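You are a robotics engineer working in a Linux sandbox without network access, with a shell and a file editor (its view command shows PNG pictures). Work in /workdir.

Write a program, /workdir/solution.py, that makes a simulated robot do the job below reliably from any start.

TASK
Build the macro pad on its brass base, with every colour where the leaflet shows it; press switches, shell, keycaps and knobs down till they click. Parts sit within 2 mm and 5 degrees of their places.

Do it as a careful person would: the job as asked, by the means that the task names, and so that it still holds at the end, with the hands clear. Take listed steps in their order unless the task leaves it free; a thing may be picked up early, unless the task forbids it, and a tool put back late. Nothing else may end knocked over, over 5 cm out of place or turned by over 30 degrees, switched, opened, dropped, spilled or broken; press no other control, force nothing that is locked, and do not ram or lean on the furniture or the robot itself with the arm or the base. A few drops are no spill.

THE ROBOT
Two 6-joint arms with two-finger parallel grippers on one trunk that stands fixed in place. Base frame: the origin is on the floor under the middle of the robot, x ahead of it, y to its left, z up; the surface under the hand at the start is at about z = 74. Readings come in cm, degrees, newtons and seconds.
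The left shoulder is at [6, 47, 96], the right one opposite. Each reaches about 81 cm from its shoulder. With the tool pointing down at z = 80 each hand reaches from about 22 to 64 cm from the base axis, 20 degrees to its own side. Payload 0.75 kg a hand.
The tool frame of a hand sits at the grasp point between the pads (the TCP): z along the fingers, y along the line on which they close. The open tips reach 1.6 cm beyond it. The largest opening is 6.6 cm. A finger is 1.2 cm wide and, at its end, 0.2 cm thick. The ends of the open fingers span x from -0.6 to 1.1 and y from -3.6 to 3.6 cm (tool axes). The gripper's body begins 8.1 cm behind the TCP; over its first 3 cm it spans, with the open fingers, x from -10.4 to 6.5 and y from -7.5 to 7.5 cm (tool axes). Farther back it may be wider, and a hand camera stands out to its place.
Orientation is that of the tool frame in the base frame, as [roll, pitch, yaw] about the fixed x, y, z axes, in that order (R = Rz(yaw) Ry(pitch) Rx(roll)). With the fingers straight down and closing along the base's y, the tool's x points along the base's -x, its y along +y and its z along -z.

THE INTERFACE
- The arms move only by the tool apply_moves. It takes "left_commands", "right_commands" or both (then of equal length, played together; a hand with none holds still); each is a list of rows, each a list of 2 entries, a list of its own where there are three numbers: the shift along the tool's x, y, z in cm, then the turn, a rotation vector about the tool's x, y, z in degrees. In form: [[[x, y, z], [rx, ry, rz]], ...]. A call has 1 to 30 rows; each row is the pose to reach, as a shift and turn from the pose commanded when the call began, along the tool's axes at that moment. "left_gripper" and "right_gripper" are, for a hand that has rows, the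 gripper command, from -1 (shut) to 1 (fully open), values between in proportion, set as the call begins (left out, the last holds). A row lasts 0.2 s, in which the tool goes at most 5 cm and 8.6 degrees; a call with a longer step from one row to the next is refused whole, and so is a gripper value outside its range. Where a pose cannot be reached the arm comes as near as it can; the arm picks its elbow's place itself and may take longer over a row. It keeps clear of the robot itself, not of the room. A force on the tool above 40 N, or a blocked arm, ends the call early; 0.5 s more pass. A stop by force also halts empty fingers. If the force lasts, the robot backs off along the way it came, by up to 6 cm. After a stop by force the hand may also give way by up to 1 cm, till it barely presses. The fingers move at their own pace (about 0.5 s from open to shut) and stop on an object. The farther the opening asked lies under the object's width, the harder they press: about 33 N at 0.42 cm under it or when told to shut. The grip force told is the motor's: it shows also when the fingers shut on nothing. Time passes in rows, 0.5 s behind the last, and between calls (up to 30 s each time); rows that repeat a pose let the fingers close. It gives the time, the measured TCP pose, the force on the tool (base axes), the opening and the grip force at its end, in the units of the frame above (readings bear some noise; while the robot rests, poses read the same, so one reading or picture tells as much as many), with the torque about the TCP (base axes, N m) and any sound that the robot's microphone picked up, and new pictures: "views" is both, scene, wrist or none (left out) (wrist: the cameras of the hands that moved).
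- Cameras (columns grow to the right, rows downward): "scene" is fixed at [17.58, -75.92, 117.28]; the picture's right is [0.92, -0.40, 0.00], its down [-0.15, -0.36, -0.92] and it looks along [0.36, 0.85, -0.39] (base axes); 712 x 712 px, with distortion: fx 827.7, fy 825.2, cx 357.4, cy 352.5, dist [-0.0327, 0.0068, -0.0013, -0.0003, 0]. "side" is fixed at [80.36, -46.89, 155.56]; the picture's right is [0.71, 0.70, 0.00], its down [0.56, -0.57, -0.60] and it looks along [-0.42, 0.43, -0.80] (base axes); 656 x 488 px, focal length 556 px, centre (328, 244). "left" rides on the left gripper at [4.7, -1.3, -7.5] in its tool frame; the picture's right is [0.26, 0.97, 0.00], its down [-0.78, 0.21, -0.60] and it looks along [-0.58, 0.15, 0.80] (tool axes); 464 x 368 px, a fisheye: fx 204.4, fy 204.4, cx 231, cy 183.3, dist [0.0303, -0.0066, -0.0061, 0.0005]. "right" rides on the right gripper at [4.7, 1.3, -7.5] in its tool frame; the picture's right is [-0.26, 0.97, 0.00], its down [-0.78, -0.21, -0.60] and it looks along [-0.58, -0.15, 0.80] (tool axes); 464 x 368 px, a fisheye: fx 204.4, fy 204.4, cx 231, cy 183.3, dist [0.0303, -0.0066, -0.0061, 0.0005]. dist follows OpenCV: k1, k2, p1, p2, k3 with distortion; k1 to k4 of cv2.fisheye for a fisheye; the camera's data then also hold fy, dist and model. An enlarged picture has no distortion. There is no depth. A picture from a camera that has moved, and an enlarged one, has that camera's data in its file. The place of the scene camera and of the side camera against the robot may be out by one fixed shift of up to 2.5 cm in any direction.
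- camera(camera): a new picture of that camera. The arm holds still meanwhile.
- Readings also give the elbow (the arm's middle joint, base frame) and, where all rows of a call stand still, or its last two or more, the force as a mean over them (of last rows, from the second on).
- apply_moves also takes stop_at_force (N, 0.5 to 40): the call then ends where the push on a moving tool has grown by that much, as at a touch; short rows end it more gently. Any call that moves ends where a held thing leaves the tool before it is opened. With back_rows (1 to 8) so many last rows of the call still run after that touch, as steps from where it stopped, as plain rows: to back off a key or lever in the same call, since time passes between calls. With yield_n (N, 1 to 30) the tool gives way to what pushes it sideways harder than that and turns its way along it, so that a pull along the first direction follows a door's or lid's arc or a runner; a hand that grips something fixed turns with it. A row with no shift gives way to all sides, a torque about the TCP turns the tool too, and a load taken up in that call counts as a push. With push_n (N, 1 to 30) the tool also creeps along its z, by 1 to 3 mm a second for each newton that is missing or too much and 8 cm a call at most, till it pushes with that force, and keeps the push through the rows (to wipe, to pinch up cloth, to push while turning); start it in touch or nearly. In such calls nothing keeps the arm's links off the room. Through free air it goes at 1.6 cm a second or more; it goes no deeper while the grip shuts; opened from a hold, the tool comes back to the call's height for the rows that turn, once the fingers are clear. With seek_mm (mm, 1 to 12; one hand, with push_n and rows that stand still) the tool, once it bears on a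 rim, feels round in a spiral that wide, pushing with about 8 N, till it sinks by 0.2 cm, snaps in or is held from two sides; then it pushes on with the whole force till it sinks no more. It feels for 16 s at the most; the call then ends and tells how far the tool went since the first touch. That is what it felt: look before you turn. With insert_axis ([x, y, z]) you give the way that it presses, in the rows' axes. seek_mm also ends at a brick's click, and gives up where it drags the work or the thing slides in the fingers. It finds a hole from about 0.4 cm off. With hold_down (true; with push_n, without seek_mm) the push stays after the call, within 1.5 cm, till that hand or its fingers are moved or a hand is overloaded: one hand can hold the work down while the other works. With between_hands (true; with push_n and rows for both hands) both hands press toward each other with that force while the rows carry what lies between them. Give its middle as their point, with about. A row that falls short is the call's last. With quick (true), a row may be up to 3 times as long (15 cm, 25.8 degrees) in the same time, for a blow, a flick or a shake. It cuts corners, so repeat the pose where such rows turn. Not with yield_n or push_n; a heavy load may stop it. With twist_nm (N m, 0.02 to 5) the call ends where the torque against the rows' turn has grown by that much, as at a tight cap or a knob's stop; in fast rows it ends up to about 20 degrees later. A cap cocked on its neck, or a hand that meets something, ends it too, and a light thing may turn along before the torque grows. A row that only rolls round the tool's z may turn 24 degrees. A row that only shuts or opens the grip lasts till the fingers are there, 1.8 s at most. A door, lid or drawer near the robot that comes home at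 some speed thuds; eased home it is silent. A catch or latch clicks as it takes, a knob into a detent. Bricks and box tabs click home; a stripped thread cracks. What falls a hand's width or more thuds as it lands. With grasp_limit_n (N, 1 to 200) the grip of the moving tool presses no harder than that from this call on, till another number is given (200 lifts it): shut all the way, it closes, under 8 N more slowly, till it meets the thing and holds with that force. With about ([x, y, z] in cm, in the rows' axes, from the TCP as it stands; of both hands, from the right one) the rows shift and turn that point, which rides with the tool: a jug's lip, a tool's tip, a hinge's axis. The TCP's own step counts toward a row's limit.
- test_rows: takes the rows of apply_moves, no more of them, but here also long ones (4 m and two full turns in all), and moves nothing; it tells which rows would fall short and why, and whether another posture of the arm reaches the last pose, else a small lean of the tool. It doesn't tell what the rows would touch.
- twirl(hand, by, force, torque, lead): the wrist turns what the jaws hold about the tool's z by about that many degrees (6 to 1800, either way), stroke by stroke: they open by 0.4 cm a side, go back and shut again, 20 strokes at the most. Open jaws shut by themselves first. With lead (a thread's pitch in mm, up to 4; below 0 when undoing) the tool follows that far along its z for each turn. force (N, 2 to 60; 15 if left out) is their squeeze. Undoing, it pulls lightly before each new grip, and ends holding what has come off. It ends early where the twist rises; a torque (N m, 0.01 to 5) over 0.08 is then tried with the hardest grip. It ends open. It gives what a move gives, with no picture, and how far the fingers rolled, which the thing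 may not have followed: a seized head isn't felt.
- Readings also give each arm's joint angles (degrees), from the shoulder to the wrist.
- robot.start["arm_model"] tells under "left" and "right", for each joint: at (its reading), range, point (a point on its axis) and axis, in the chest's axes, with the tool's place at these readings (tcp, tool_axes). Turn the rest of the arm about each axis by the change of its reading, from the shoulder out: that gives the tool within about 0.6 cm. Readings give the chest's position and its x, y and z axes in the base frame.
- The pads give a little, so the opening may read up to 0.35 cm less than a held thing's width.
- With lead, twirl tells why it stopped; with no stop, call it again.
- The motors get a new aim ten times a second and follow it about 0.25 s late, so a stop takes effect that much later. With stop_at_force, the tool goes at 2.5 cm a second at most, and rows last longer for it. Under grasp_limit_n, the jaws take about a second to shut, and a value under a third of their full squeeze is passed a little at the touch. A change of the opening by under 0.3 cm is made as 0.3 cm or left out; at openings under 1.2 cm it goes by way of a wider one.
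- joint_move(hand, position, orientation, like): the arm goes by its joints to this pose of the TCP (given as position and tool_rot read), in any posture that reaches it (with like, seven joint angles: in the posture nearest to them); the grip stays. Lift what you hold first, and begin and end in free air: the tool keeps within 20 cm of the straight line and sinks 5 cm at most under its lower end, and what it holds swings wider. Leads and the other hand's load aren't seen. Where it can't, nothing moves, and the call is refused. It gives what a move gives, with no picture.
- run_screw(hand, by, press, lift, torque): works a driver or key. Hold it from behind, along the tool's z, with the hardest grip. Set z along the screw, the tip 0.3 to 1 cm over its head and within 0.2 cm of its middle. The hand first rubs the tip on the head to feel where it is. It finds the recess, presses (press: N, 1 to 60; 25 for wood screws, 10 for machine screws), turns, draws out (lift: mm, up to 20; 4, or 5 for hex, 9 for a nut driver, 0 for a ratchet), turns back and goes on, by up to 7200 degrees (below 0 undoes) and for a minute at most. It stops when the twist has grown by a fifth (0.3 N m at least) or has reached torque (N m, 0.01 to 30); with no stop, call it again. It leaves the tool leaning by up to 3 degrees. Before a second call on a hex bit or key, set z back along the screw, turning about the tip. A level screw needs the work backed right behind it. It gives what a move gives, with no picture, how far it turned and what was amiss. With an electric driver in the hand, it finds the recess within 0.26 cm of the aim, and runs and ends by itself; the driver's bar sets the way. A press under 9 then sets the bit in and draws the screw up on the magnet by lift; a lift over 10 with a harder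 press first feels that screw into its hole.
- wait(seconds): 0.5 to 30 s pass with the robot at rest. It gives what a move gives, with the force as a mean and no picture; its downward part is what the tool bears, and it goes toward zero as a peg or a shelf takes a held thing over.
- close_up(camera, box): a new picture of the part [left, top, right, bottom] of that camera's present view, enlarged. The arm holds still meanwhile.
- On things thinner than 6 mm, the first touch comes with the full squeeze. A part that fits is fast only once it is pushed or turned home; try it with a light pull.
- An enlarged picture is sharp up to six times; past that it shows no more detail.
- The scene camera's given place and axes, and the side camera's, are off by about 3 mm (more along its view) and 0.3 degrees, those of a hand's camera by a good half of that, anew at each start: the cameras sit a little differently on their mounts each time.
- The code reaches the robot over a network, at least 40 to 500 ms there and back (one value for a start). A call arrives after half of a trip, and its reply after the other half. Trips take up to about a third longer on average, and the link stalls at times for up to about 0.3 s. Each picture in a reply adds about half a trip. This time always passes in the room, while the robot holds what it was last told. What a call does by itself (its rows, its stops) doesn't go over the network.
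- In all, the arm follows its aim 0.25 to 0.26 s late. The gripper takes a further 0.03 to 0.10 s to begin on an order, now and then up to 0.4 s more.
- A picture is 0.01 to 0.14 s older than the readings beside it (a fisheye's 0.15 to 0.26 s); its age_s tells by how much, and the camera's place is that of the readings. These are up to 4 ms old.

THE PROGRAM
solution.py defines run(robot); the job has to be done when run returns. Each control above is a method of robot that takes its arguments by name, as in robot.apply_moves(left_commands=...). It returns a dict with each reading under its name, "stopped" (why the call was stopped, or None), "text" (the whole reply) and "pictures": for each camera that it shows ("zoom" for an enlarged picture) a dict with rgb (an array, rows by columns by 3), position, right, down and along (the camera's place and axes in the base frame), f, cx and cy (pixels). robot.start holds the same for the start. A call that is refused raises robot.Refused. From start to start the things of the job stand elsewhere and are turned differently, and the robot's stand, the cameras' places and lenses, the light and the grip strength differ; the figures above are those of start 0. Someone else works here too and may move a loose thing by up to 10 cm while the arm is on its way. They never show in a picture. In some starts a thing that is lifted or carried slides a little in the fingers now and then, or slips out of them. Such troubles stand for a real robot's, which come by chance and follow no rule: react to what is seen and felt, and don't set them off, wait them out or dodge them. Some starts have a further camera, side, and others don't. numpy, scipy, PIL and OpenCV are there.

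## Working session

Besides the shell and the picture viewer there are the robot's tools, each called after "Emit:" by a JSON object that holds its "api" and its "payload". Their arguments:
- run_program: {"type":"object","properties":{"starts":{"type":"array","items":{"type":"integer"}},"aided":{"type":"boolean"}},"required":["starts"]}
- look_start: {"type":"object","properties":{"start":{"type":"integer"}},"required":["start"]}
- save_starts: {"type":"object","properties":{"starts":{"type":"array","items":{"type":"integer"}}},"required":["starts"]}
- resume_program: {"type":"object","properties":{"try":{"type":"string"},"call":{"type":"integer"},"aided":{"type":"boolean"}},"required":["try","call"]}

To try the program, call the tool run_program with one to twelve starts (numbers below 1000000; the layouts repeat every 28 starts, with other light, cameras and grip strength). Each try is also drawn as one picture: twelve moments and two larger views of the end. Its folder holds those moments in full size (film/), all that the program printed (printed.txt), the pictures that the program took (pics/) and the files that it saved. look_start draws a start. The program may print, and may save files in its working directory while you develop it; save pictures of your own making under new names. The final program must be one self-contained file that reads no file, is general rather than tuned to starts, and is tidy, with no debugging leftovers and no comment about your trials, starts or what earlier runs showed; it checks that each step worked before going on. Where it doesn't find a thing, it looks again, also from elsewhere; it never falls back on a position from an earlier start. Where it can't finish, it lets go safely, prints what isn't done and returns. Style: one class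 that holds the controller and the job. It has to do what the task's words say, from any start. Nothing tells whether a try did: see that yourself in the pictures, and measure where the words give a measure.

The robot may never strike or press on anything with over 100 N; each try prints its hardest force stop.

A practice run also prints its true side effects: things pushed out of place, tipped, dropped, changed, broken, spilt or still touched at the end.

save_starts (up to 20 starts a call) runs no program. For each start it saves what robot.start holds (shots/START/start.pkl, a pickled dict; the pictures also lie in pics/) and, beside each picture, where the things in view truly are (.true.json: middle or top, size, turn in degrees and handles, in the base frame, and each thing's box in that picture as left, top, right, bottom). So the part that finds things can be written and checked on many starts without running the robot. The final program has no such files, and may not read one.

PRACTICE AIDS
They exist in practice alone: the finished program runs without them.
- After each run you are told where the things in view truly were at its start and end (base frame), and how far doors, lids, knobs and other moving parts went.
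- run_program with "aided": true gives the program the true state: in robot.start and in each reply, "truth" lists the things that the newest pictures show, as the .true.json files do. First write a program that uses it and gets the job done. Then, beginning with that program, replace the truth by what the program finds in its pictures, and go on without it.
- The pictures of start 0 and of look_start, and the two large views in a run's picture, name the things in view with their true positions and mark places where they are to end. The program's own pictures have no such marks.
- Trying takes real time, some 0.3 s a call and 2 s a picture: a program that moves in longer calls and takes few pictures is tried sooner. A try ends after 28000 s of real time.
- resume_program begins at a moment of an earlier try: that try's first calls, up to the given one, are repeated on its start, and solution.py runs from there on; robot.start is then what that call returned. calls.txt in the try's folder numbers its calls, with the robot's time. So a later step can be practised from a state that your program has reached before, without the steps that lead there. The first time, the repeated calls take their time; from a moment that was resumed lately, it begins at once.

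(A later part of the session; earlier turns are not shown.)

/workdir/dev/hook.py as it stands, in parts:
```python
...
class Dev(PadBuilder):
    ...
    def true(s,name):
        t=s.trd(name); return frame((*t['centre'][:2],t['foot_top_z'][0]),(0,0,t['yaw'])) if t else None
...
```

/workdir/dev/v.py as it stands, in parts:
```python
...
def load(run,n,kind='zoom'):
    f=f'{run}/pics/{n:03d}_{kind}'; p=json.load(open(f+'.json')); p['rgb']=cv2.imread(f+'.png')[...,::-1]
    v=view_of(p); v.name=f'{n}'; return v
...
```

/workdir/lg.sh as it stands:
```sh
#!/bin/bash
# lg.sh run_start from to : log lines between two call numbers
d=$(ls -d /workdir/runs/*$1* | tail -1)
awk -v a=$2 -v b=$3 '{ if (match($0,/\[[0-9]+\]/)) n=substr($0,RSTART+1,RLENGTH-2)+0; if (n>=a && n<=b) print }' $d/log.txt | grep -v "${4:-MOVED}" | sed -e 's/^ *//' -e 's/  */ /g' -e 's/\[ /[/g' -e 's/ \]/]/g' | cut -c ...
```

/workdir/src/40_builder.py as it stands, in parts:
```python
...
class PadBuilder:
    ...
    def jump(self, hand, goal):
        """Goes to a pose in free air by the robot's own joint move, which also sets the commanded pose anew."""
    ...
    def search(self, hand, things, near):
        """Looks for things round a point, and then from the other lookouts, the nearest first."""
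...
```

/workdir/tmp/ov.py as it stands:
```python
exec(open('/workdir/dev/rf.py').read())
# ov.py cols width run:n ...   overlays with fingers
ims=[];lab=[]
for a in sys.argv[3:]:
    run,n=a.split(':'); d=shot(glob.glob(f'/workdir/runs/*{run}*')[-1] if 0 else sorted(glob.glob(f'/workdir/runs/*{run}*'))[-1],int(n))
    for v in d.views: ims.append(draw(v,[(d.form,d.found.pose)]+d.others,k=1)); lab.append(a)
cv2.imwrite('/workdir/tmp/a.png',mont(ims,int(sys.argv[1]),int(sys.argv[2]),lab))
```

View /workdir/tmp/a.png

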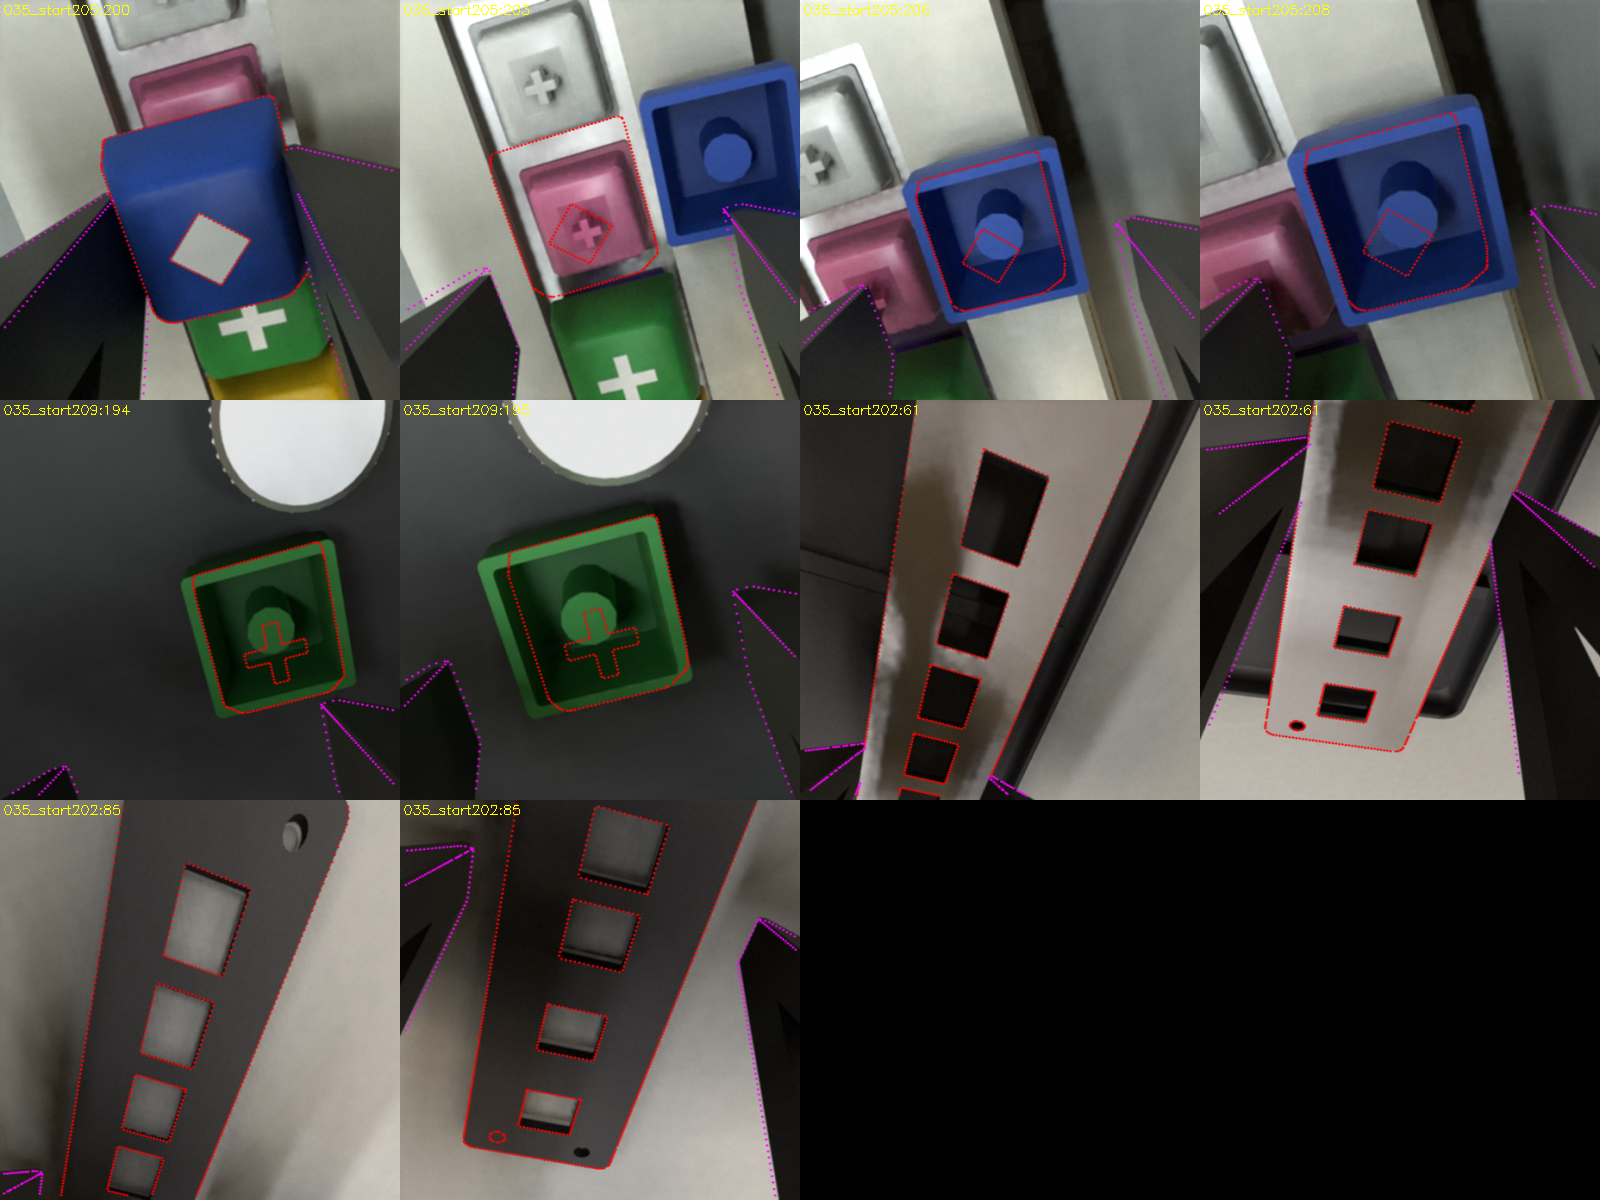

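```bash
cd /workdir
./lg.sh 035_start199 186 345 "xxx" | grep -v "confirm\|look_out" | cut -c1-140 | head -70; echo; ./lg.sh 035_start209 174 250 "xxx" | cut -c1-140
```

```text
[186] v55 measure_grip silver plate [57.48 27.72 77.96 0.5 0.45 -91.8] d [0.12 0.03 -0.03 0.08 -0.11 -0.13] 0.78 e525 0.2s 
[186] > insert left silver plate
[191] v56 measure_grip silver plate [33.42 -1.74 78.96 0.34 0.42 -86.98] d [-0. -0. -0. -0. 0.1 -0.02] 0.73 e483 0.1s 
[193] v57 measure brass base [29.04 -2.12 73.97 0.09 0.49 -86.98] d [0.02 0.09 -0.02 0.08 0.49 -0.08] 0.75 e320 0.2s 
[193] v58 measure brass base [29.03 -2.11 73.97 0.01 1. -86.93] d [-0.01 0. -0.01 -0.08 0.5 0.05] 0.77 e328 1.1s 
err [-0.37 -0.39 -0. -0.59] tilt 0.0/0 hand [-0.22 -0.12 -0.03 1.52 0.93 2.76]
[198] lower 4 (3.1, 0.15) [-0.04 -0.04 3.16 0.08 0.07 0.08] [-0.6 1.6 -0.2] 4.07
[200] v59 measure_grip silver plate [28.99 -2.23 78.82 0.09 0.16 -86.52] d [0. -0. 0. -0. 0.07 -0.01] 0.75 e497 0.1s 
[200] v60 measure brass base [29.03 -2.19 74. 0.01 0.01 -86.59] d [0. 0. 0. 0. 0. 0.] 0.00 e0 0.0s NO
[206] lower 6 (2.3000000000000003, 0.04) [-0.06 -0.09 2.19 0.08 0.15 -0.03] [0.3 -0.8 -0.5] 4.07
[213] lower 6 (2.3000000000000003, 0.04) [0.03 0.01 2.26 0.57 0.48 -0.11] [0. -0.7 0.2] 4.07
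[219] lower 6 (0.0, 0.2, 0.5) [0.09 -0.1 0.24 0.68 0.4 -0.41] [-3.3 6.5 9.] 4.07
[219] > stir left
[222] lower 2 (0.0, 0.2, 0.5) [0.13 -0.19 0.08 0.29 0.17 -0.32] [-0.1 0.1 9.6] 4.07
[223] bear 8 dz -0.02 [0.4 -3.5 13.8] 4.07
[223] > let_go left
[228] v61 measure brass base [29.16 -2.35 74.04 0.2 0.7 -87.91] d [0.12 -0.15 0.04 0.18 0.7 -1.31] 0.36 e231 0.5s NO
[230] v62 measure silver plate [29.17 -2.25 75.96 1.79 -1.37 -87.62] d [0.03 0.11 0.21 1.61 -1.73 -0.74] 0.77 e523 0.1s 
[230] v63 measure silver plate [29.17 -2.25 75.96 1.8 -1.5 -87.62] d [0. -0. -0. 0. -0.13 -0.] 0.77 e523 0.9s 
err [-0.44 -0.5 0.25 -0.61] tilt 2.2/2 hand [-0.23 -0.16 -0.05 1.46 0.92 2.78]
SITS False [0.01 0.1 0.04 -1.] 2
[230] TROUBLE in assemble: the silver plate doesn't lie in its place
[230] > recover
== assemble silver plate: call 234 t 392
[234] > assemble silver plate
[234] > lies_ready left silver plate
[238] v64 measure brass base [29.11 -2.34 74.09 0.61 0.74 -87.75] d [0.09 -0.11 0.1 0.59 0.74 -1.16] 0.42 e353 0.7s NO
[240] v65 measure silver plate [29.15 -2.3 75.92 1.76 -1.43 -87.59] d [-0.01 -0. -0.02 0.01 -0.12 0.01] 0.76 e533 0.1s 
[240] v66 measure silver plate [29.15 -2.3 75.92 1.76 -1.51 -87.59] d [0. -0. -0. 0. -0.07 -0.] 0.76 e532 0.7s 
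err [-0.45 -0.51 0.24 -0.6] tilt 2.3/2 hand [-0.23 -0.17 -0.04 1.46 0.92 2.77]
SITS False [0.01 0.1 0.04 -1.] 2
[240] > seize left silver plate hold [0. 0. 0.05 0. 0. 180.] cost -0.25
[245] v67 measure silver plate [29.12 -2.3 75.92 1.85 -1.38 -87.69] d [-0.03 0.01 -0.02 0.09 0.05 -0.09] 0.77 e528 0.2s 
[245] v68 measure silver plate [29.12 -2.3 75.92 1.86 -1.31 -87.69] d [-0. -0. -0. 0.02 0.07 0.] 0.78 e528 1.0s 
err [-0.48 -0.51 0.23 -0.68] tilt 2.3/2 hand [-0.23 -0.17 -0.03 1.44 0.89 2.77]
[247] lower 2 (np.float64(1.05), 0.2) [-0.08 0.07 1.09 0.59 -0.07 -0.02] [-0.4 -1.4 0.9] 5.39
[249] v69 measure silver plate [29.11 -2.31 75.93 1.85 -1.24 -87.64] d [-0.02 -0. -0. 0.06 0.15 0.05] 0.77 e549 0.1s 
err [-0.48 -0.51 0.23 -0.67] tilt 2.2/2 hand [-0.23 -0.17 -0.03 1.44 0.86 2.76]
[252] lower 3 (0, 0.08) [0.04 0.07 -0.06 0.05 -0.01 -0.15] [-2.5 6. 0.6] 5.39
grip 4.07 [-2.2 4.4 1.3]
[256] v70 measure_grip silver plate [29.07 -2.2 78.4 2.53 -0.7 -88.1] d [0.08 -0.03 -0.01 0.17 0.17 -0.53] 0.74 e489 0.1s 
[256] > ready_pad left
[256] > insert left silver plate
[261] v71 measure_grip silver plate [33.64 -2.23 79.79 -0.29 -0.12 -86.45] d [-0. -0. 0. 0. -0. -0.01] 0.71 e460 0.1s 
[263] v72 measure brass base [29.05 -2.18 73.99 -0.12 0.73 -86.57] d [0.03 0.06 -0. -0.12 0.72 0.03] 0.75 e307 0.2s 
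[263] v73 measure brass base [29.04 -2.18 73.98 -0.33 1.35 -86.48] d [-0.01 -0. -0.02 -0.21 0.62 0.08] 0.77 e319 1.0s 
err [-0.41 -0.39 -0. -0.53] tilt 0.0/0 hand [-0.26 -0.19 0.01 1.99 0.73 2.8]
[266] lower 2 (3.1, 0.15) [-0.05 0.01 3.14 0.17 -0.2 0.02] [0.2 0.8 1.6] 4.07
[268] v74 measure_grip silver plate [29.05 -2.17 78.79 0.19 -0.18 -86.47] d [0. -0. -0. 0.01 0. 0.04] 0.70 e449 0.2s 
[268] v75 measure brass base [29.09 -2.19 74. 0.01 0.01 -86.53] d [0. 0. 0. 0. 0. 0.] 0.00 e0 0.0s NO
[272] lower 4 (2.3000000000000003, 0.04) [0.04 0. 2.2 -0.02 -0.1 -0.05] [0.5 -0.8 -0.1] 4.07
[277] lower 5 (0.0, 0.2, 0.5) [0.12 -0.14 0.61 0.16 0.21 0.16] [-1.6 2.8 6.8] 4.07
[277] > stir left
[280] lower 2 (0.0, 0.2, 0.5) [0.16 -0.08 0.45 0.26 0.22 0.06] [0.7 0.5 11.1] 4.07
[280] > stir left
[283] lower 2 (0.0, 0.2, 0.5) [0.12 0. 0.31 0.56 0.24 0.07] [-0.8 2.4 15.5] 4.07
[283] > stir left
[284] TROUBLE in insert: the silver plate doesn't slide into its place
[284] > recover
[287] > put_down left
[292] lower 3 (0.8, 0.05) [-0.04 0.01 0.58 -0.01 0.04 0.07] [-2.8 1.3 -0.5] 4.07
[294] lower 2 (0, 0.2) [-0.09 0.04 0.04 0.09 0.24 -0.03] [-3.7 0.5 -0.3] 4.07
[294] > let_go left
MOVED 296 silver pad plate [57.8, 27.8, 75.9] -92.0 -> [57.8, 27.7, 75.4] -91.0 tilt 0 [75.2, 75.7]
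== assemble silver plate: call 297 t 506
[297] > assemble silver plate
[297] > lies_ready left silver plate
err [-0.03 0.21 0.25 -0.84] tilt 2.4/0 hand [-0.26 -0.19 -0.01 1.91 0.85 2.8]
[301] > ready_pad left
[301] > seize left silver plate hold [-3. 0. 0.05 0. 0. 180.] cost -0.22

[174] v55 measure_grip silver plate [56.7 20.85 77.47 0.26 0.34 -90.01] d [-0.01 -0. 0.02 -0.1 -0.08 0.17] 0.83 e578 0.2s 
[174] > insert left silver plate
[179] v56 measure_grip silver plate [32.5 -2.04 78.74 0.45 0.13 -92.33] d [-0. -0. -0.01 0.01 0.03 -0.02] 0.79 e532 0.1s 
[181] v57 measure brass base [27.97 -2.02 73.93 0.02 0.51 -92.64] d [0.02 0.08 -0.07 0.03 0.49 0.03] 0.76 e351 0.1s 
[181] v58 measure brass base [27.95 -2.02 73.91 -0.09 1.46 -92.52] d [-0.01 0. -0.02 -0.11 0.95 0.12] 0.79 e375 1.1s 
err [0.59 -0.72 0. -0.53] tilt 0.0/0 hand [0.57 -0.49 -0.32 2.88 -0.11 -0.71]
[185] lower 3 (3.1, 0.15) [0.05 -0.02 3.11 0.07 -0.25 0.17] [-0.7 2.5 0.4] 4.08
[187] v59 measure_grip silver plate [28.15 -2.04 78.77 0.06 -0.13 -92.37] d [-0. -0. 0. 0. 0.1 -0.01] 0.82 e566 0.1s 
[187] v60 measure brass base [28.09 -2.02 74. -0.01 0.02 -92.53] d [0. 0. 0. 0. 0. 0.] 0.00 e0 0.0s NO
[193] lower 6 (2.3000000000000003, 0.04) [0.14 -0.01 2.13 -0. -0.14 -0.24] [-1. 1. 0.8] 4.08
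[200] lower 6 (2.3000000000000003, 0.04) [-0.01 -0.02 2.19 0.31 0.24 -0.13] [-0.6 1.1 -0.5] 4.08
[204] lower 4 (0.0, 0.2, 0.5) [0.1 -0.17 0.7 0.39 0.23 0.27] [-0.9 0.1 9.5] 4.08
[204] > stir left
[207] lower 2 (0.0, 0.2, 0.5) [-0.05 -0.14 0.48 0.58 0.32 0.49] [-1.1 1.8 14.7] 4.08
[207] > stir left
[210] lower 2 (0.0, 0.2, 0.5) [-0.01 -0.18 0.38 0.48 0.52 0.58] [-0.9 3.1 15.5] 4.08
[210] > stir left
[211] TROUBLE in insert: the silver plate doesn't slide into its place
[211] > recover
== assemble silver plate: call 214 t 335
[214] > assemble silver plate
[214] > ready_pad left
[214] > insert left silver plate
[218] v61 measure_grip silver plate [32.53 -1.93 79.49 -3.42 -1.62 -92.28] d [0.01 0.1 0.43 -3.56 -1.59 0.11] 0.78 e537 0.1s 
[220] v62 measure brass base [27.96 -2.04 73.89 0.35 -0.27 -92.83] d [-0.13 -0.02 -0.11 0.36 -0.29 -0.31] 0.78 e361 0.1s 
[220] v63 measure brass base [27.95 -2.04 73.86 0.62 -0.46 -92.96] d [-0.01 0. -0.03 0.27 -0.19 -0.13] 0.79 e366 1.1s 
err [0.45 -0.76 -0. -0.81] tilt 0.0/0 hand [0.6 -0.47 -0.44 1.34 0.36 -0.68]
[224] lower 3 (3.1, 0.15) [-0. -0.09 3.17 -0.08 -0.11 0.11] [-0.3 0.9 0.5] 4.08
[226] v64 measure_grip silver plate [27.95 -2.16 78.83 -0.06 -0.1 -92.73] d [0. -0. 0. 0.03 -0.01 -0.03] 0.83 e565 0.2s 
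[226] v65 measure brass base [27.95 -2.06 74. -0.01 0.02 -92.81] d [0. 0. 0. 0. 0. 0.] 0.00 e0 0.0s NO
[232] lower 6 (2.3000000000000003, 0.04) [0.07 -0.04 2.28 0.38 0.26 -0.08] [-0.8 -1.8 0.8] 4.08
[238] lower 6 (0.0, 0.2, 0.5) [0.02 -0.07 0.38 0.56 0.14 0.41] [-0.9 1.1 16.3] 4.08
[238] > stir left
[241] lower 2 (0.0, 0.2, 0.5) [-0. -0.06 0.25 0.47 0.35 0.23] [-2.3 3.5 16.2] 4.08
[242] bear 8 dz 0.00 [-0.9 2.5 16.1] 4.08
[242] > let_go left
[247] v66 measure brass base [27.93 -2.13 74.04 -0.3 -0.37 -92.77] d [-0.02 -0.07 0.04 -0.29 -0.4 0.04] 0.67 e808 0.2s 
err [0.41 -0.79 0. -0.72] tilt 0.0/0 hand [0.62 -0.46 -0.48 1.14 0.71 -0.62]
[249] v67 measure silver plate [27.9 -2.05 75.68 0.06 -0.21 -92.6] d [-0.04 0.05 -0.25 -0.4 -0.58 -0.11] 0.81 e505 0.1s 
[249] v68 measure silver plate [27.9 -2.05 75.68 0.05 -0.27 -92.6] d [0. 0. -0. -0.01 -0.06 -0.] 0.81 e506 1.0s 
err [0.42 -0.76 -0.01 -0.59] tilt 0.2/0 hand [0.63 -0.48 -0.47 1.14 0.72 -0.61]
SITS True [0. 0. 0.04 0.] 0
== assemble teal switch: call 249 t 384
[249] > assemble teal switch
[249] > lies_ready right teal switch
[249] > ready_pad right
```

```bash
cd /workdir && cat tmp/r4.py; python3 -W ignore tmp/r4.py plate 035; python3 - <<'E'
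import json,glob
f=glob.glob('/workdir/shots/9/pics/*side*.true.json')+glob.glob('/workdir/shots/9/pics/*scene*.true.json')
d=json.load(open(f[0]))
for t in (d if isinstance(d,list) else d['things']):
    if any(k in t['name'] for k in('teal pad','red pad','gold','plate')): print(t)
E
```

```text
# r4.py kind RUN.. : estimated minus true pose of the held part in the pad's frame (first and second look)
exec(open('/workdir/dev/rf.py').read())
def tr(t,top): return frame((*t['centre'][:2],t['foot_top_z'][1]-top),(0,0,t['yaw']))
kind=sys.argv[1]; R=[]
for run in sys.argv[2:]:
  for run in sorted(glob.glob(f'/workdir/runs/{run}*')):
    F=sorted(glob.glob(run+'/f???.pkl')); L=[pickle.load(open(f,'rb')) for f in F]; rows=[]
    for i,d in enumerate(L[:-2]):
        if d['ctx']=='measure_grip' and L[i+1]['ctx']=='measure' and L[i+1]['name']=='brass base' and L[i-1]['name']=='brass base' and d['found'].ok and L[i+1]['found'].ok and kind in d['name']:
            pad=L[i+1]; tp=tr(d['true'],THINGS[d['name']].top); tb=frame((*pad['true']['centre'][:2],74),(0,0,pad['true']['yaw']))
            A=inv(pad['found'].pose)@d['found'].pose; B=inv(tb)@tp
            e=np.r_[A[:3,3]-B[:3,3],wrap(yaw_of(A)-yaw_of(B))]; R.append(e)
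            if os.environ.get('V'): print(run[-3:],F[i][-7:-4],d['name'],e,f"{d['found'].score:.2f} {pad['found'].score:.2f} e{pad['found'].evidence:.0f}",np.sqrt(pad['found'].doubt.diagonal()))
print(kind,len(R),'median',np.median(R,0),'sd',np.std(R,0))
plate 11 median [-0.02 -0.07 -0.13  0.05] sd [0.06 0.04 0.04 0.38]
{'name': 'silver pad plate', 'centre': [63.1, 41.5, 75.4], 'size': [17.2, 4.2, 0.5], 'yaw': -90.0, 'tilt': 0, 'foot_top_z': [75.2, 75.7], 'box': [224, 207, 304, 244]}
{'name': 'teal pad switch', 'centre': [56.5, -15.7, 75.8], 'size': [1.6, 1.6, 1.8], 'yaw': -90.0, 'tilt': 0, 'foot_top_z': [74.9, 76.7], 'box': [527, 371, 546, 388]}
{'name': 'red pad keycap', 'centre': [51.5, -7.1, 75.0], 'size': [1.8, 1.8, 1.2], 'yaw': -90.0, 'tilt': 0, 'foot_top_z': [74.4, 75.5], 'box': [439, 363, 460, 382]}
{'name': 'gold pad knob', 'centre': [46.5, -15.0, 75.1], 'size': [1.9, 1.9, 1.5], 'yaw': -90.0, 'tilt': 0, 'foot_top_z': [74.4, 75.9], 'box': [473, 411, 492, 433]}
```

```bash
cd /workdir && cat > tmp/dr.py <<'E'
# dr.py RUN : lateral miss (where - goal) after align and after the first final lower, by kind
import glob,re,sys,numpy as np
np.set_printoptions(precision=2,suppress=True,linewidth=200)
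R={}
for run in sorted(glob.glob(f'/workdir/runs/{sys.argv[1]}*')):
    cur=None
    for l in open(run+'/log.txt'):
        m=re.search(r'> insert \w+ \w+ (\w+)',l)
        if m: cur=m.group(1); al=None; n=0
        m=re.search(r'lower (\d+) \(([^)]*\)?[^)]*)\) \[([^\]]*)\]',l)
        if m and cur:
            v=np.array(m.group(3).split(),float)
            if m.group(2).endswith('0.04'): al=v; n+=1
            elif m.group(2).endswith('0.5') and al is not None: R.setdefault(cur,[]).append(np.r_[n,al,v]); cur=None
for k,v in R.items():
    v=np.array(v); print(k,len(v),'aligns',v[:,0].mean().round(2)); print('  align',np.median(v[:,1:7],0),v[:,1:7].std(0)); print('  final',np.median(v[:,7:],0),v[:,7:].std(0))
E
python3 tmp/dr.py 035; for k in board shell keycap knob; do python3 -W ignore tmp/r4.py $k 035; done;  python3 -W ignore tmp/r4.py switch 035; python3 -W ignore tmp/ins.py 035 keycap | awk 'NR<40' | cut -c1-130
```

```text
board 12 aligns 1.5
  align [ 0.01 -0.01  0.91  0.17  0.06  0.01] [0.06 0.05 0.12 0.53 0.32 0.06]
  final [-0.01 -0.05  0.06  0.16  0.15  0.16] [0.04 0.04 0.03 0.37 0.17 0.21]
plate 17 aligns 1.65
  align [ 0.02 -0.02  2.24  0.47  0.23 -0.02] [0.1  0.02 0.13 0.29 0.33 0.07]
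  final [ 0.02 -0.07  0.16  0.56  0.4   0.14] [0.1  0.06 0.23 0.37 0.29 0.23]
switch 57 aligns 1.58
  align [ 0.01  0.02  0.87 -0.76  0.31 -0.01] [0.03 0.03 0.14 0.51 0.24 0.14]
  final [ 0.    0.01  0.19 -0.78  0.45 -0.04] [0.04 0.06 0.15 0.54 0.24 0.1 ]
shell 11 aligns 2.27
  align [ 0.   -0.01  2.86  0.68  0.35 -0.02] [0.05 0.03 0.58 0.43 0.24 0.16]
  final [-0.01 -0.06  0.17  0.87  0.33  0.07] [0.04 0.04 0.05 0.22 0.13 0.12]
keycap 51 aligns 1.41
  align [ 0.02  0.02  0.72 -1.    0.52  0.01] [0.03 0.02 0.08 0.4  0.21 0.08]
  final [ 0.03  0.03  0.08 -1.1   0.59 -0.1 ] [0.03 0.04 0.14 0.41 0.22 0.1 ]
knob 18 aligns 1.17
  align [ 0.02  0.03  1.04 -1.24  0.71 -0.02] [0.02 0.02 0.08 0.34 0.2  0.09]
  final [ 0.04  0.04  0.05 -1.3   0.79 -0.07] [0.05 0.04 0.03 0.38 0.22 0.13]
board 12 median [-0.01 -0.05 -0.1  -0.06] sd [0.04 0.05 0.04 0.54]
shell 10 median [-0.   -0.03 -0.11  0.06] sd [0.07 0.04 0.03 0.56]
keycap 51 median [ 0.06 -0.04 -0.01  0.16] sd [0.06 0.06 0.05 0.63]
knob 18 median [ 0.05  0.04 -0.09  1.08] sd [0.04 0.1  0.05 4.89]
switch 57 median [ 0.03 -0.04 -0.02  0.13] sd [0.05 0.05 0.05 0.48]

197  610 red keyca pick -0.02 tips 0.21 s0.81 h0.07 SNAP b8:-0.14 True [-0. 0.01 0.04 -0.] 0
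197  650 yellow ke pick 0.06 tips 0.26 s0.76 h0.08 SNAP b8:-0.13 True [-0.01 -0.02 0.04 -0.] 0
197  697 green key pick -0.07 tips 0.17 s0.78 h0.45 h0.07 SNAP b8:-0.13 True [-0.01 0.05 0.04 -0.] 0
197  738 blue keyc pick 0.04 tips 0.22 s0.81 h0.08 SNAP b8:-0.12 True [-0.01 0.01 0.04 -1.] 0
197  786 grey keyc pick -0.1 tips 0.29 s0.75 h0.46 h0.05 SNAP b8:-0.15 True [-0.02 -0.02 0.04 -0.] 0
199  792 red keyca pick -0.05 tips 0.35 s0.82 h0.06 SNAP b8:-0.18 True [-0.01 0.05 0.04 -0.] 0
199  835 yellow ke pick -0.14 tips 0.25 s0.79 h0.11 SNAP b8:-0.24 True [-0.01 0.11 0.04 -0.] 0
199  894 green key pick -0.11 tips 0.29 s0.78 h0.10 SNAP b8:-0.20 True [-0.02 -0.02 0.04 -0.] 0
199  947 blue keyc pick -0.05 tips 0.18 s0.82 h0.08 SNAP b8:-0.14 True [-0.01 0.05 0.04 -0.] 0
199 1011 grey keyc pick 0.06 tips 0.29 s0.74 h0.49 h0.14 SNAP b8:-0.12 True [-0.02 0.02 0.04 -0.] 0
200  571 red keyca pick -0.14 tips 0.45 s0.79 h0.05 SNAP b8:-0.11 True [-0.03 0.07 0.04 -1.] 0
200  622 yellow ke pick 0.02 tips 0.41 s0.80 h0.11 SNAP b8:-0.11 True [-0.02 0.07 0.04 -1.] 0
200  677 green key pick 0.04 tips 0.47 s0.76 h0.05 SNAP b8:-0.11 True [-0.02 0.07 0.04 -1.] 0
200  720 blue keyc pick 0.02 tips 0.24 s0.81 h0.08 SNAP b8:-0.19 True [-0.02 -0.03 0.04 -1.] 0
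200  768 grey keyc pick -0.14 tips 0.06 s0.79 h0.47 b8:-0.19 SNAP b14:-0.38 True [-0.02 -0.03 0.04 -1.] 0
204  659 red keyca pick -0.02 tips 0.56 s0.76 h0.06 b8:-0.05 SNAP b14:-0.09 True [-0. 0.09 0.04 -1.] 0
204  702 yellow ke pick 0.02 tips 0.40 s0.77 h0.12 SNAP b8:-0.15 True [-0.01 0.02 0.04 -1.] 0
204  750 green key pick -0.14 tips 0.28 s0.77 h0.36 b8:-0.44 SNAP b14:-0.14 True [-0.01 0.05 0.04 -1.] 0
204  792 blue keyc pick -0.06 tips 0.31 s0.81 h0.11 SNAP b8:-0.13 True [-0.01 -0.01 0.04 0.] 0
204  842 grey keyc pick 0.02 tips 0.53 s0.70 h0.16 SNAP b8:-0.13 True [-0.02 -0.08 0.04 0.] 0
205  688 red keyca pick -0.04 tips 0.53 s0.80 h0.03 SNAP b8:-0.09 True [-0. 0.01 0.04 -1.] 0
205  742 yellow ke pick 0.02 tips 0.55 s0.74 h0.50 h0.09 SNAP b8:-0.13 True [-0. 0.08 0.04 -1.] 0
205  782 green key pick 0.05 tips 0.37 s0.76 h0.09 b8:-0.03 SNAP b14:-0.26 True [-0.01 0.05 0.04 -2.] 0
205  828 blue keyc pick 0.01 tips 0.36 s0.78 h0.26 b8:-0.06 b14:-0.16 b20:-0.53 False [0.58 -2. -0.06 -3.] 180 !esn't lie in its p
207  594 red keyca pick -0.11 tips 0.07 s0.79 h0.05 SNAP b8:-0.16 True [0.1 -0.1 0.04 0.] 0
207  637 yellow ke pick 0.07 tips 0.44 s0.83 h0.45 h0.06 SNAP b8:-0.09 True [-0. 0. 0.04 0.] 0
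207  681 green key pick -0.11 tips 0.08 s0.76 h0.09 SNAP b8:-0.18 True [-0.01 0. 0.04 0.] 0
207  725 blue keyc pick -0.1 tips 0.06 s0.82 h0.10 SNAP b8:-0.22 True [-0.01 0. 0.04 0.] 0
207  767 grey keyc pick 0.03 tips 0.47 s0.73 h0.08 SNAP b8:-0.13 True [-0.02 0. 0.04 0.] 0
209  721 red keyca pick -0.09 tips 0.17 s0.79 h0.06 SNAP b8:-0.13 True [-0.01 0.08 0.04 0.] 0
209  776 yellow ke pick -0.01 tips 0.27 s0.76 h0.44 h0.00 SNAP b8:-0.16 True [-0.01 0.04 0.04 0.] 0
209  823 green key pick 0.07 !s now the measured one !cap isn't where it was !cap isn't where it was !cap isn't where it was !cap 
214  645 red keyca pick 0.04 tips 0.49 s0.81 h0.04 b8:-0.05 SNAP b14:-0.13 True [-0. 0.01 0.04 -1.] 0
214  692 yellow ke pick 0. tips 0.55 s0.72 h0.07 b8:-0.04 SNAP b14:-0.10 True [-0. 0.08 0.04 -1.] 0
214  735 green key pick -0.02 tips 0.45 s0.76 h0.06 b8:-0.05 SNAP b14:-0.12 True [-0.01 0.05 0.04 -1.] 0
214  775 blue keyc pick -0. tips 0.45 s0.80 h0.06 b8:-0.04 SNAP b14:-0.10 True [-0.01 0.01 0.04 -1.] 0
214  818 grey keyc pick 0.06 tips 0.59 s0.73 h0.08 b8:-0.03 SNAP b14:-0.12 True [-0.02 0.08 0.04 -0.] 0
220  814 red keyca pick 0.03 tips 0.46 s0.78 h0.08 SNAP b8:-0.14 True [0.1 0. 0.04 0.] 0
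```

```bash
cd /workdir && python3 -W ignore tmp/ov.py 4 440 035_start209:58 035_start209:62 035_start199:62 035_start209:66
```

```text
(no output)
```

View /workdir/tmp/a.png

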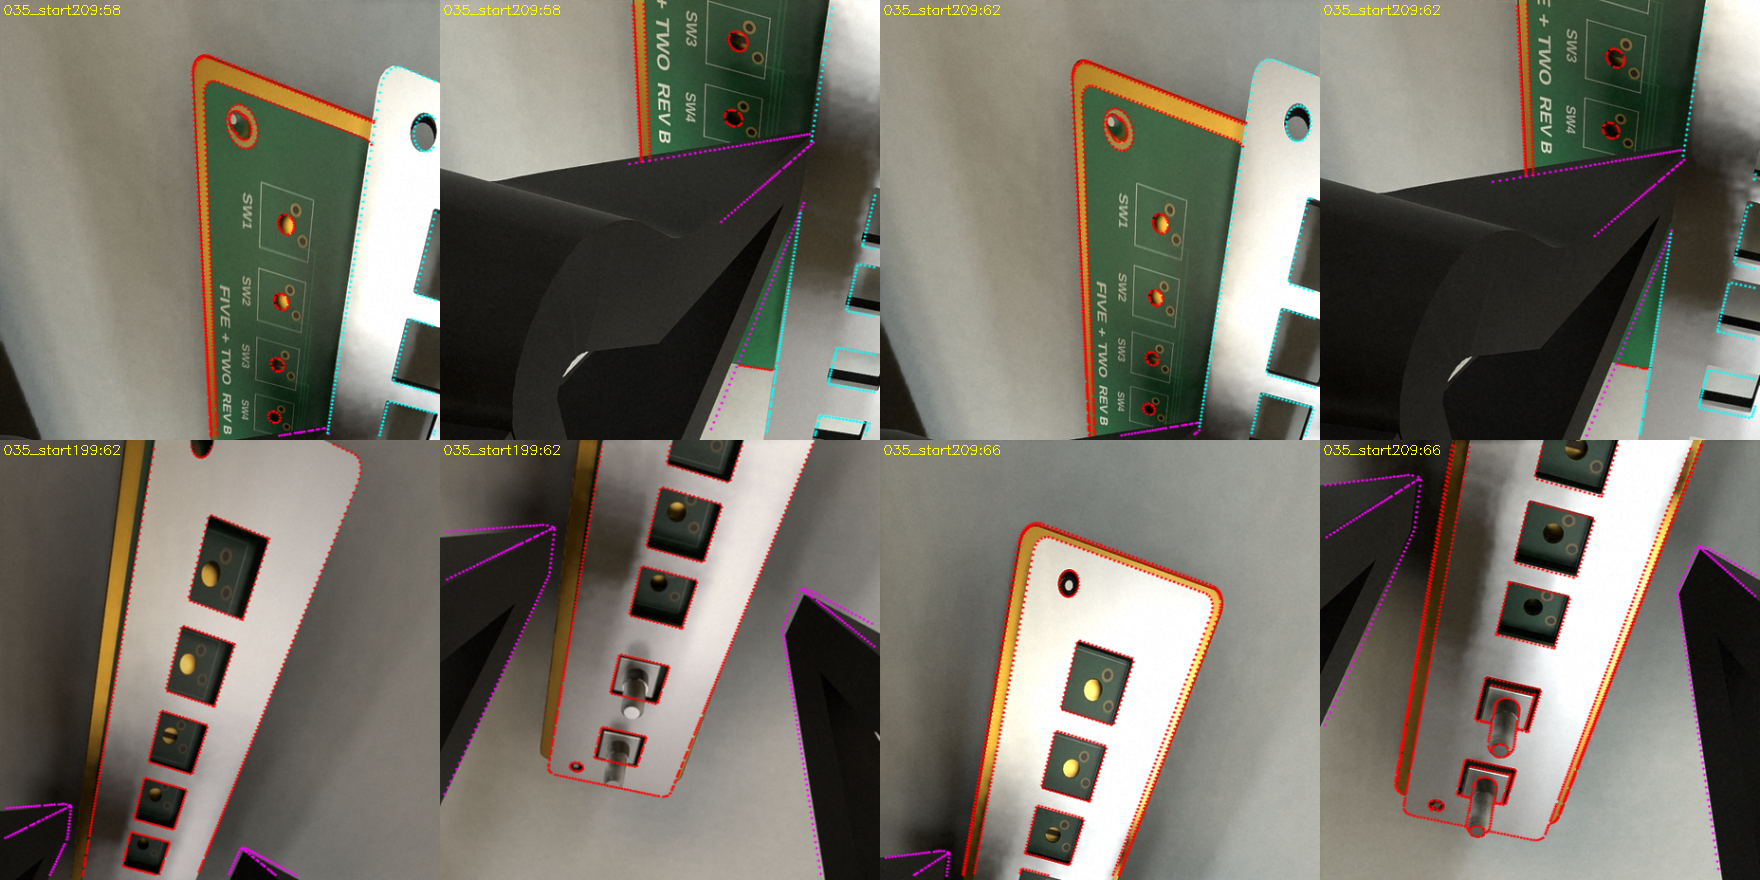

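```bash
cd /workdir && python3 -W ignore tmp/ins.py 035 switch | grep -v "h0.[012][0-9] True.*SNAP\|h0.[012][0-9] True.*tap" | cut -c1-170; python3 -W ignore tmp/ins.py 035 switch | head -8 | cut -c1-150;  python3 -W ignore tmp/ins.py 035 knob | cut -c1-110; python3 -W ignore tmp/ins.py 035 shell | cut -c1-110
```

```text
205  354 orange sw pick -0.31 tips 0.18 s0.45 h0.37 True [-0. 0.08 -0.16 -0.] 0 tap SNAP
205  476 pink swit pick -0.11 tips 0.23 s0.41 h0.30 True [-0.01 0.01 -0.16 -0.] 0 tap SNAP b8:-0.12
207  270 orange sw pick -0.09 tips 0.17 s0.53 h0.56 h0.32 True [-0.1 0. -0.16 0.] 0 tap SNAP b8:-0.13
209  277 teal swit pick 0.05 tips 0.48 s0.48 h-0.01 True [0.09 0.08 -0.16 0.] 0 tap SNAP b8:-0.11
209  427 purple sw pick -0.06 tips 0.33 s0.43 h0.46 h0.43 h0.21 False [-0.02 0.11 -0.16 0.] 21 !esn't lie in its place False [-0.02 0.11 -0.16 0.] 21 !s now the measured 
220  362 orange sw pick -0.11 tips 0.27 s0.49 h0.53 h0.51 h0.38 False [-0. 0.1 -0.16 0.] 22 !esn't lie in its place False [-0. 0.1 -0.16 0.] 22 !e fingers as it should
221  448 purple sw pick -0.08 tips 0.31 s0.44 h0.53 h0.28 False [-0.11 -0.04 -0.16 -0.] 22 !esn't lie in its place False [-0.11 -0.04 -0.16 -0.] 22

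197  226 teal swit pick 0.08 tips 0.45 s0.48 h0.09 True [-0. 0.01 -0.16 -0.] 0 tap SNAP b8:-0.16
197  310 orange sw pick -0.09 tips 0.28 s0.46 h0.54 h0.47 h0.23 True [-0.01 -0.02 -0.16 -0.] 0 tap SNAP b8:-0.11
197  367 purple sw pick 0.08 tips 0.41 s0.43 h0.19 True [-0.01 0.05 -0.16 -0.] 0 tap SNAP b8:-0.09
197  420 pink swit pick -0. tips 0.37 s0.43 h0.19 True [-0.01 0.01 -0.16 1.] 0 tap SNAP b8:-0.10
197  477 white swi pick 0.05 tips 0.38 s0.42 h0.54 h0.41 h0.10 True [-0.02 0.08 -0.16 -0.] 0 tap SNAP b8:-0.11
199  390 teal swit pick -0.12 tips 0.34 s0.49 h0.20 True [-0.01 0.05 -0.16 -1.] 0 tap SNAP
199  467 orange sw pick -0.05 tips 0.32 s0.47 h0.24 True [-0.01 0.01 -0.16 -1.] 0 tap SNAP

197  828 gold knob pick 0.08 tips 0.75 s0.58 h0.06 SNAP b8:-0.19 True [-0. -0.07 0.02 1.] 0
197  873 silver kn pick -0.04 tips 0.46 s0.54 h0.05 SNAP b8:-0.16 True [-0.1 -0.02 0.02 -0.] 0
199 1056 gold knob pick -0.1 tips 0.44 s0.56 h0.01 SNAP b8:-0.14 True [0.01 0.03 0.02 -8.] 0
199 1106 silver kn pick -0.11 tips 0.44 s0.55 h0.05 SNAP b8:-0.09 True [0.01 -0.07 0.02 -8.] 0
200  810 gold knob pick 0.02 tips 0.47 s0.60 h0.06 b8:-0.05 SNAP b14:-0.10 True [0.01 -0.11 0.02 -1.] 0
200  851 silver kn pick -0.07 tips 0.47 s0.60 h0.10 b8:-0.01 SNAP b14:-0.10 True [-0.07 -0.09 0.02 -1.] 0
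204  884 gold knob pick 0.06 tips 0.53 s0.59 h0.03 b8:-0.05 SNAP b14:-0.11 True [0. -0.03 0.02 -1.] 0
204  926 silver kn pick 0.02 tips 0.53 s0.57 h0.13 b8:-0.03 SNAP b14:-0.10 True [0. -0.08 0.02 -2.] 0
207  814 gold knob pick -0.03 tips 0.46 s0.60 h0.04 SNAP b8:-0.16 True [0.1 0. 0.02 -6.] 0
207  853 silver kn pick 0.07 tips 0.56 s0.57 h0.11 SNAP b8:-0.13 True [0.1 0. 0.02 -7.] 0
214  860 gold knob pick -0. tips 0.50 s0.59 h0.06 b8:-0.09 SNAP b14:-0.11 True [0. 0.03 0.02 2.] 0
214  908 silver kn pick 0. tips 0.57 s0.55 h0.02 SNAP b8:-0.12 True [0. 0.08 0.02 1.] 0
220 1085 gold knob pick -0.06 tips 0.41 s0.56 h0.04 SNAP b8:-0.17 True [0. 0.1 0.02 -3.] 0
220 1128 silver kn pick 0.02 tips 0.50 s0.52 h0.06 SNAP b8:-0.13 True [0. 0.1 0.02 -3.] 0
221 1045 gold knob pick -0.12 tips 0.46 s0.57 h-0.01 b8:-0.05 SNAP b14:-0.14 True [0.01 0. 0.02 -6.] 0
221 1092 silver kn pick -0.15 tips 0.40 s0.53 h0.06 SNAP b8:-0.18 True [0.01 -0.05 0.02 -20.] 0
222  851 gold knob pick 0.03 tips 0.47 s0.57 h0.03 b8:-0.12 SNAP b14:-0.15 True [0.01 0. 0.02 -1.] 0
222  896 silver kn pick -0.04 tips 0.44 s0.54 h0.02 b8:-0.05 SNAP b14:-0.07 True [0.01 0.05 0.02 -1.] 0

197  559 cream she pick 0.06 tips 0.71 s0.74 h0.21 SNAP b8:-0.17 True [0. 0. 0.1 -0.] 0
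199  731 cream she pick 0.01 tips 0.67 s0.73 h0.14 b8:-0.09 SNAP b14:-0.11 True [0. 0. 0.1 -0.] 0
200  508 cream she pick -0.02 tips 0.64 s0.71 h0.16 b8:-0.02 SNAP b14:-0.14 True [0. 0. 0.1 -0.] 0
204  601 cream she pick -0. tips 0.60 s0.74 h0.25 b8:-0.10 SNAP b14:-0.12 True [0. 0. 0.1 0.] 0
205  602 cream she pick -0.06 tips 0.57 s0.73 h0.23 SNAP b8:-0.15 True [0. 0. 0.1 -1.] 0
207  534 cream she pick 0.07 tips 0.75 s0.73 h0.26 b8:-0.14 SNAP b14:-0.16 True [0. 0. 0.1 0.] 0
209  642 cream she pick -0.07 tips 0.57 s0.74 h0.17 b8:-0.10 SNAP b14:-0.11 True [0. 0. 0.1 0.] 0
214  588 cream she pick -0.14 tips 0.52 s0.72 h0.13 b8:-0.10 SNAP b14:-0.10 True [0. 0. 0.1 -0.] 0
220  741 cream she pick -0.04 tips 0.59 s0.68 h0.15 b8:-0.08 SNAP b14:-0.09 True [0. 0. 0.1 0.] 0
221  734 cream she pick 0.07 tips 0.76 s0.74 h0.12 b8:-0.11 SNAP b14:-0.09 True [0. 0. 0.1 -1.] 0
222  575 cream she pick -0.03 tips 0.63 s0.72 h0.20 b8:-0.07 SNAP b14:-0.14 True [0. 0. 0.1 1.] 0
```

```bash
cd /workdir && ./lg.sh 035_start220 366 470 "xxx" | grep -v "confirm\|look_out\|^err" | cut -c1-140 | head -60; grep -n "gold knob" runs/035_start221/log.txt | grep measure | head -3 | cut -c1-80
```

```text
[366] v121 measure_grip orange switch [28.96 2.14 78.93 -0.58 1.03 -88.57] d [-0.01 0.02 -0.04 -0.19 0.63 0.34] 0.51 e140 0.1s 
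[368] v122 measure brass base [28.87 -2.39 74.03 -0.05 0.04 -88.53] d [-0.04 -0.13 0.02 -0.05 0.02 0.31] 0.67 e734 0.1s 
[368] v123 measure brass base [28.88 -2.4 74.03 -0.14 -0.12 -88.48] d [0.01 -0. 0.01 -0.08 -0.16 0.05] 0.67 e730 1.3s 
[370] lower 2 (1.7000000000000002, 0.15) [0.02 0.04 1.72 -0.89 0.28 -0.04] [0.7 1.8 1.7] 1.48
[371] v124 measure_grip orange switch [28.82 2.2 77.42 -0.85 0.57 -88.84] d [-0.01 -0.01 0.03 0.04 0.27 0.03] 0.49 e131 0.1s 
[373] v125 measure brass base [28.88 -2.28 74.02 -0.12 -0.09 -88.58] d [-0.03 0.01 0.01 -0.11 -0.11 0.27] 0.63 e654 0.1s 
[381] lower 8 (0.9, 0.04) [0. 0.05 0.67 -0.88 0.32 -0.34] [-1.6 -4.7 0.4] 1.48
[384] lower 3 (0.15, 0.2, 0.5) [0.02 0.17 0.53 -0.78 0.41 -0.04] [-2.5 -5.7 5.6] 1.48
[384] > stir right
[387] lower 2 (0.15, 0.2, 0.5) [0.16 0.19 0.51 -0.37 0.3 0.04] [-1.3 -2.4 9.2] 1.48
[387] > stir right
[390] lower 2 (0.15, 0.2, 0.5) [0.17 0.16 0.38 -0.87 0.3 0.06] [-1.5 -2.2 14.5] 1.47
[390] > let_go right
[395] v126 measure brass base [28.93 -2.21 74.01 0.03 0.01 -88.8] d [0.03 0.08 0.01 0.03 -0.02 0.03] 0.54 e693 0.7s 
[396] v127 measure orange switch [28.85 2.28 76.01 0.41 3.39 -88.66] d [-0.1 -0.02 -0.06 1.39 2.96 0.09] 0.30 e29 0.5s 
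[396] v128 measure orange switch [29.11 2.28 75.98 -0.02 -22.16 -88.77] d [0.26 0. -0.02 -0.4 -25.54 -0.11] 0.48 e119 0.7s 
SITS False [-0. 0.1 -0.16 0.] 22
[396] TROUBLE in assemble: the orange switch doesn't lie in its place
[396] > recover
== assemble orange switch: call 400 t 579
[400] > assemble orange switch
[400] > lies_ready right orange switch
[404] v129 measure brass base [28.94 -2.22 73.99 0.05 0. -88.76] d [0.01 0. -0.02 0.05 -0.02 0.04] 0.54 e726 0.6s 
[405] v130 measure orange switch [29.09 2.23 75.85 -0.02 -22.25 -88.8] d [-0.02 -0.05 -0.14 0.03 -0.11 -0.02] 0.47 e118 0.1s 
[405] v131 measure orange switch [29.1 2.25 75.8 0.01 -22.3 -88.82] d [0.01 0.02 -0.05 0.03 -0.05 -0.02] 0.49 e124 0.7s 
SITS False [-0. 0.1 -0.16 0.] 22
[405] > seize right orange switch hold [0. 0. 0.58 0. 0. 0.] cost -0.19
[409] v132 measure orange switch [29.16 2.31 75.95 -0.06 -22.25 -88.98] d [0.05 0.03 0.05 0.02 0. -0.19] 0.48 e111 0.1s 
[409] v133 measure orange switch [29.16 2.3 75.98 -0.13 -22.54 -89.15] d [0. -0.01 0.02 -0.01 -0.29 -0.17] 0.48 e112 0.6s 
[412] lower 3 (np.float64(1.7400000000000002), 0.2) [0.08 -0.08 1.66 -0.39 0.08 -0.08] [-0.6 -1.4 0.6] 2.81
[413] v134 measure orange switch [29.11 2.33 75.98 0.01 -22.35 -88.83] d [-0.06 0.01 0.04 -0. -0.09 0.11] 0.47 e121 0.1s 
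[417] lower 4 (0, 0.08) [-0.06 -0.02 -0.08 -0.29 0.21 0.03] [-2. -3. 0.2] 2.81
grip 1.48 [-0.4 0.3 6.]
[420] v135 measure_grip orange switch [28.55 2.21 78.06 -0.22 -1.16 -87.95] d [-0.18 0.09 -0.37 0.72 -1.33 0.92] 0.20 e-24 0.4s NO
[420] v136 measure_grip orange switch [28.68 1.87 78.81 0.19 -1.43 -88.24] d [-0.05 -0.24 0.39 1.13 -1.6 0.63] 0.21 e-25 0.8s NO
[420] TROUBLE in measure_grip: the orange switch doesn't sit in the fingers as it should
[420] > recover
[423] > put_down right
[431] lower 6 (0.8, 0.05) [0.05 0.02 0.33 -0.23 0.17 -0.02] [-2.4 -0.7 2.1] 1.48
[438] lower 6 (0.8, 0.05) [-0.18 -0.15 0.25 -0.7 1.27 0.16] [0.1 1. -0.3] 1.48
[445] lower 6 (0.8, 0.05) [-0.08 -0.17 0.44 -0.81 0.89 -0.13] [0.8 1.7 -0.3] 1.48
[448] lower 2 (0.8, 0.05) [0.01 0.04 0.56 -0.43 0.38 -0.02] [2. 1.1 1.4] 1.48
[451] lower 3 (0, 0.2) [0.07 0.05 0.07 -0.31 0.88 -0.13] [-4.6 -4.1 3.] 1.48
[451] > let_go right
MOVED 453 orange pad switch [52.0, -14.5, 76.2] -93.0 -> [52.1, -14.3, 75.8] -93.0 tilt 0 [74.9, 76.7]
== assemble orange switch: call 454 t 661
[454] > assemble orange switch
[454] > lies_ready right orange switch
[458] > ready_pad right
[458] > seize right orange switch hold [0. 0. 0.38 0. 0. 0.] cost -0.25
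[461] v138 measure orange switch [51.79 -14.6 75.21 -0.04 -0.79 -91.73] d [-0.23 0.36 -0.28 0.55 -0.46 0.64] 0.56 e142 0.2s 
[461] v139 measure orange switch [51.79 -14.59 75.21 0.2 -0.89 -91.65] d [0. 0.01 -0.01 0.24 -0.09 0.08] 0.55 e141 0.6s 
[464] lower 3 (np.float64(1.7400000000000002), 0.2) [-0.14 0. 1.23 -1.19 1.31 0.03] [-4. -3.9 1.6] 2.76
[465] v140 measure orange switch [51.77 -14.64 75.34 -0.35 -0.17 -91.58] d [0. 0.02 0. -0.23 0.02 0.19] 0.59 e193 0.1s 
[470] lower 5 (0, 0.08) [0. -0. -0.61 -1.01 0.78 -0.02] [-3.4 -1. -0.3] 2.76
766:    [1034] v305 measure gold knob [ 43.98 -31.83  74.43   0.22   0.48 -90.15
767:    [1034] v306 measure gold knob [ 43.98 -31.83  74.43   0.2    0.54 -90.15
770:    [1038] v307 measure gold knob [ 44.07 -31.89  74.29   0.11   0.06 -90.16
```

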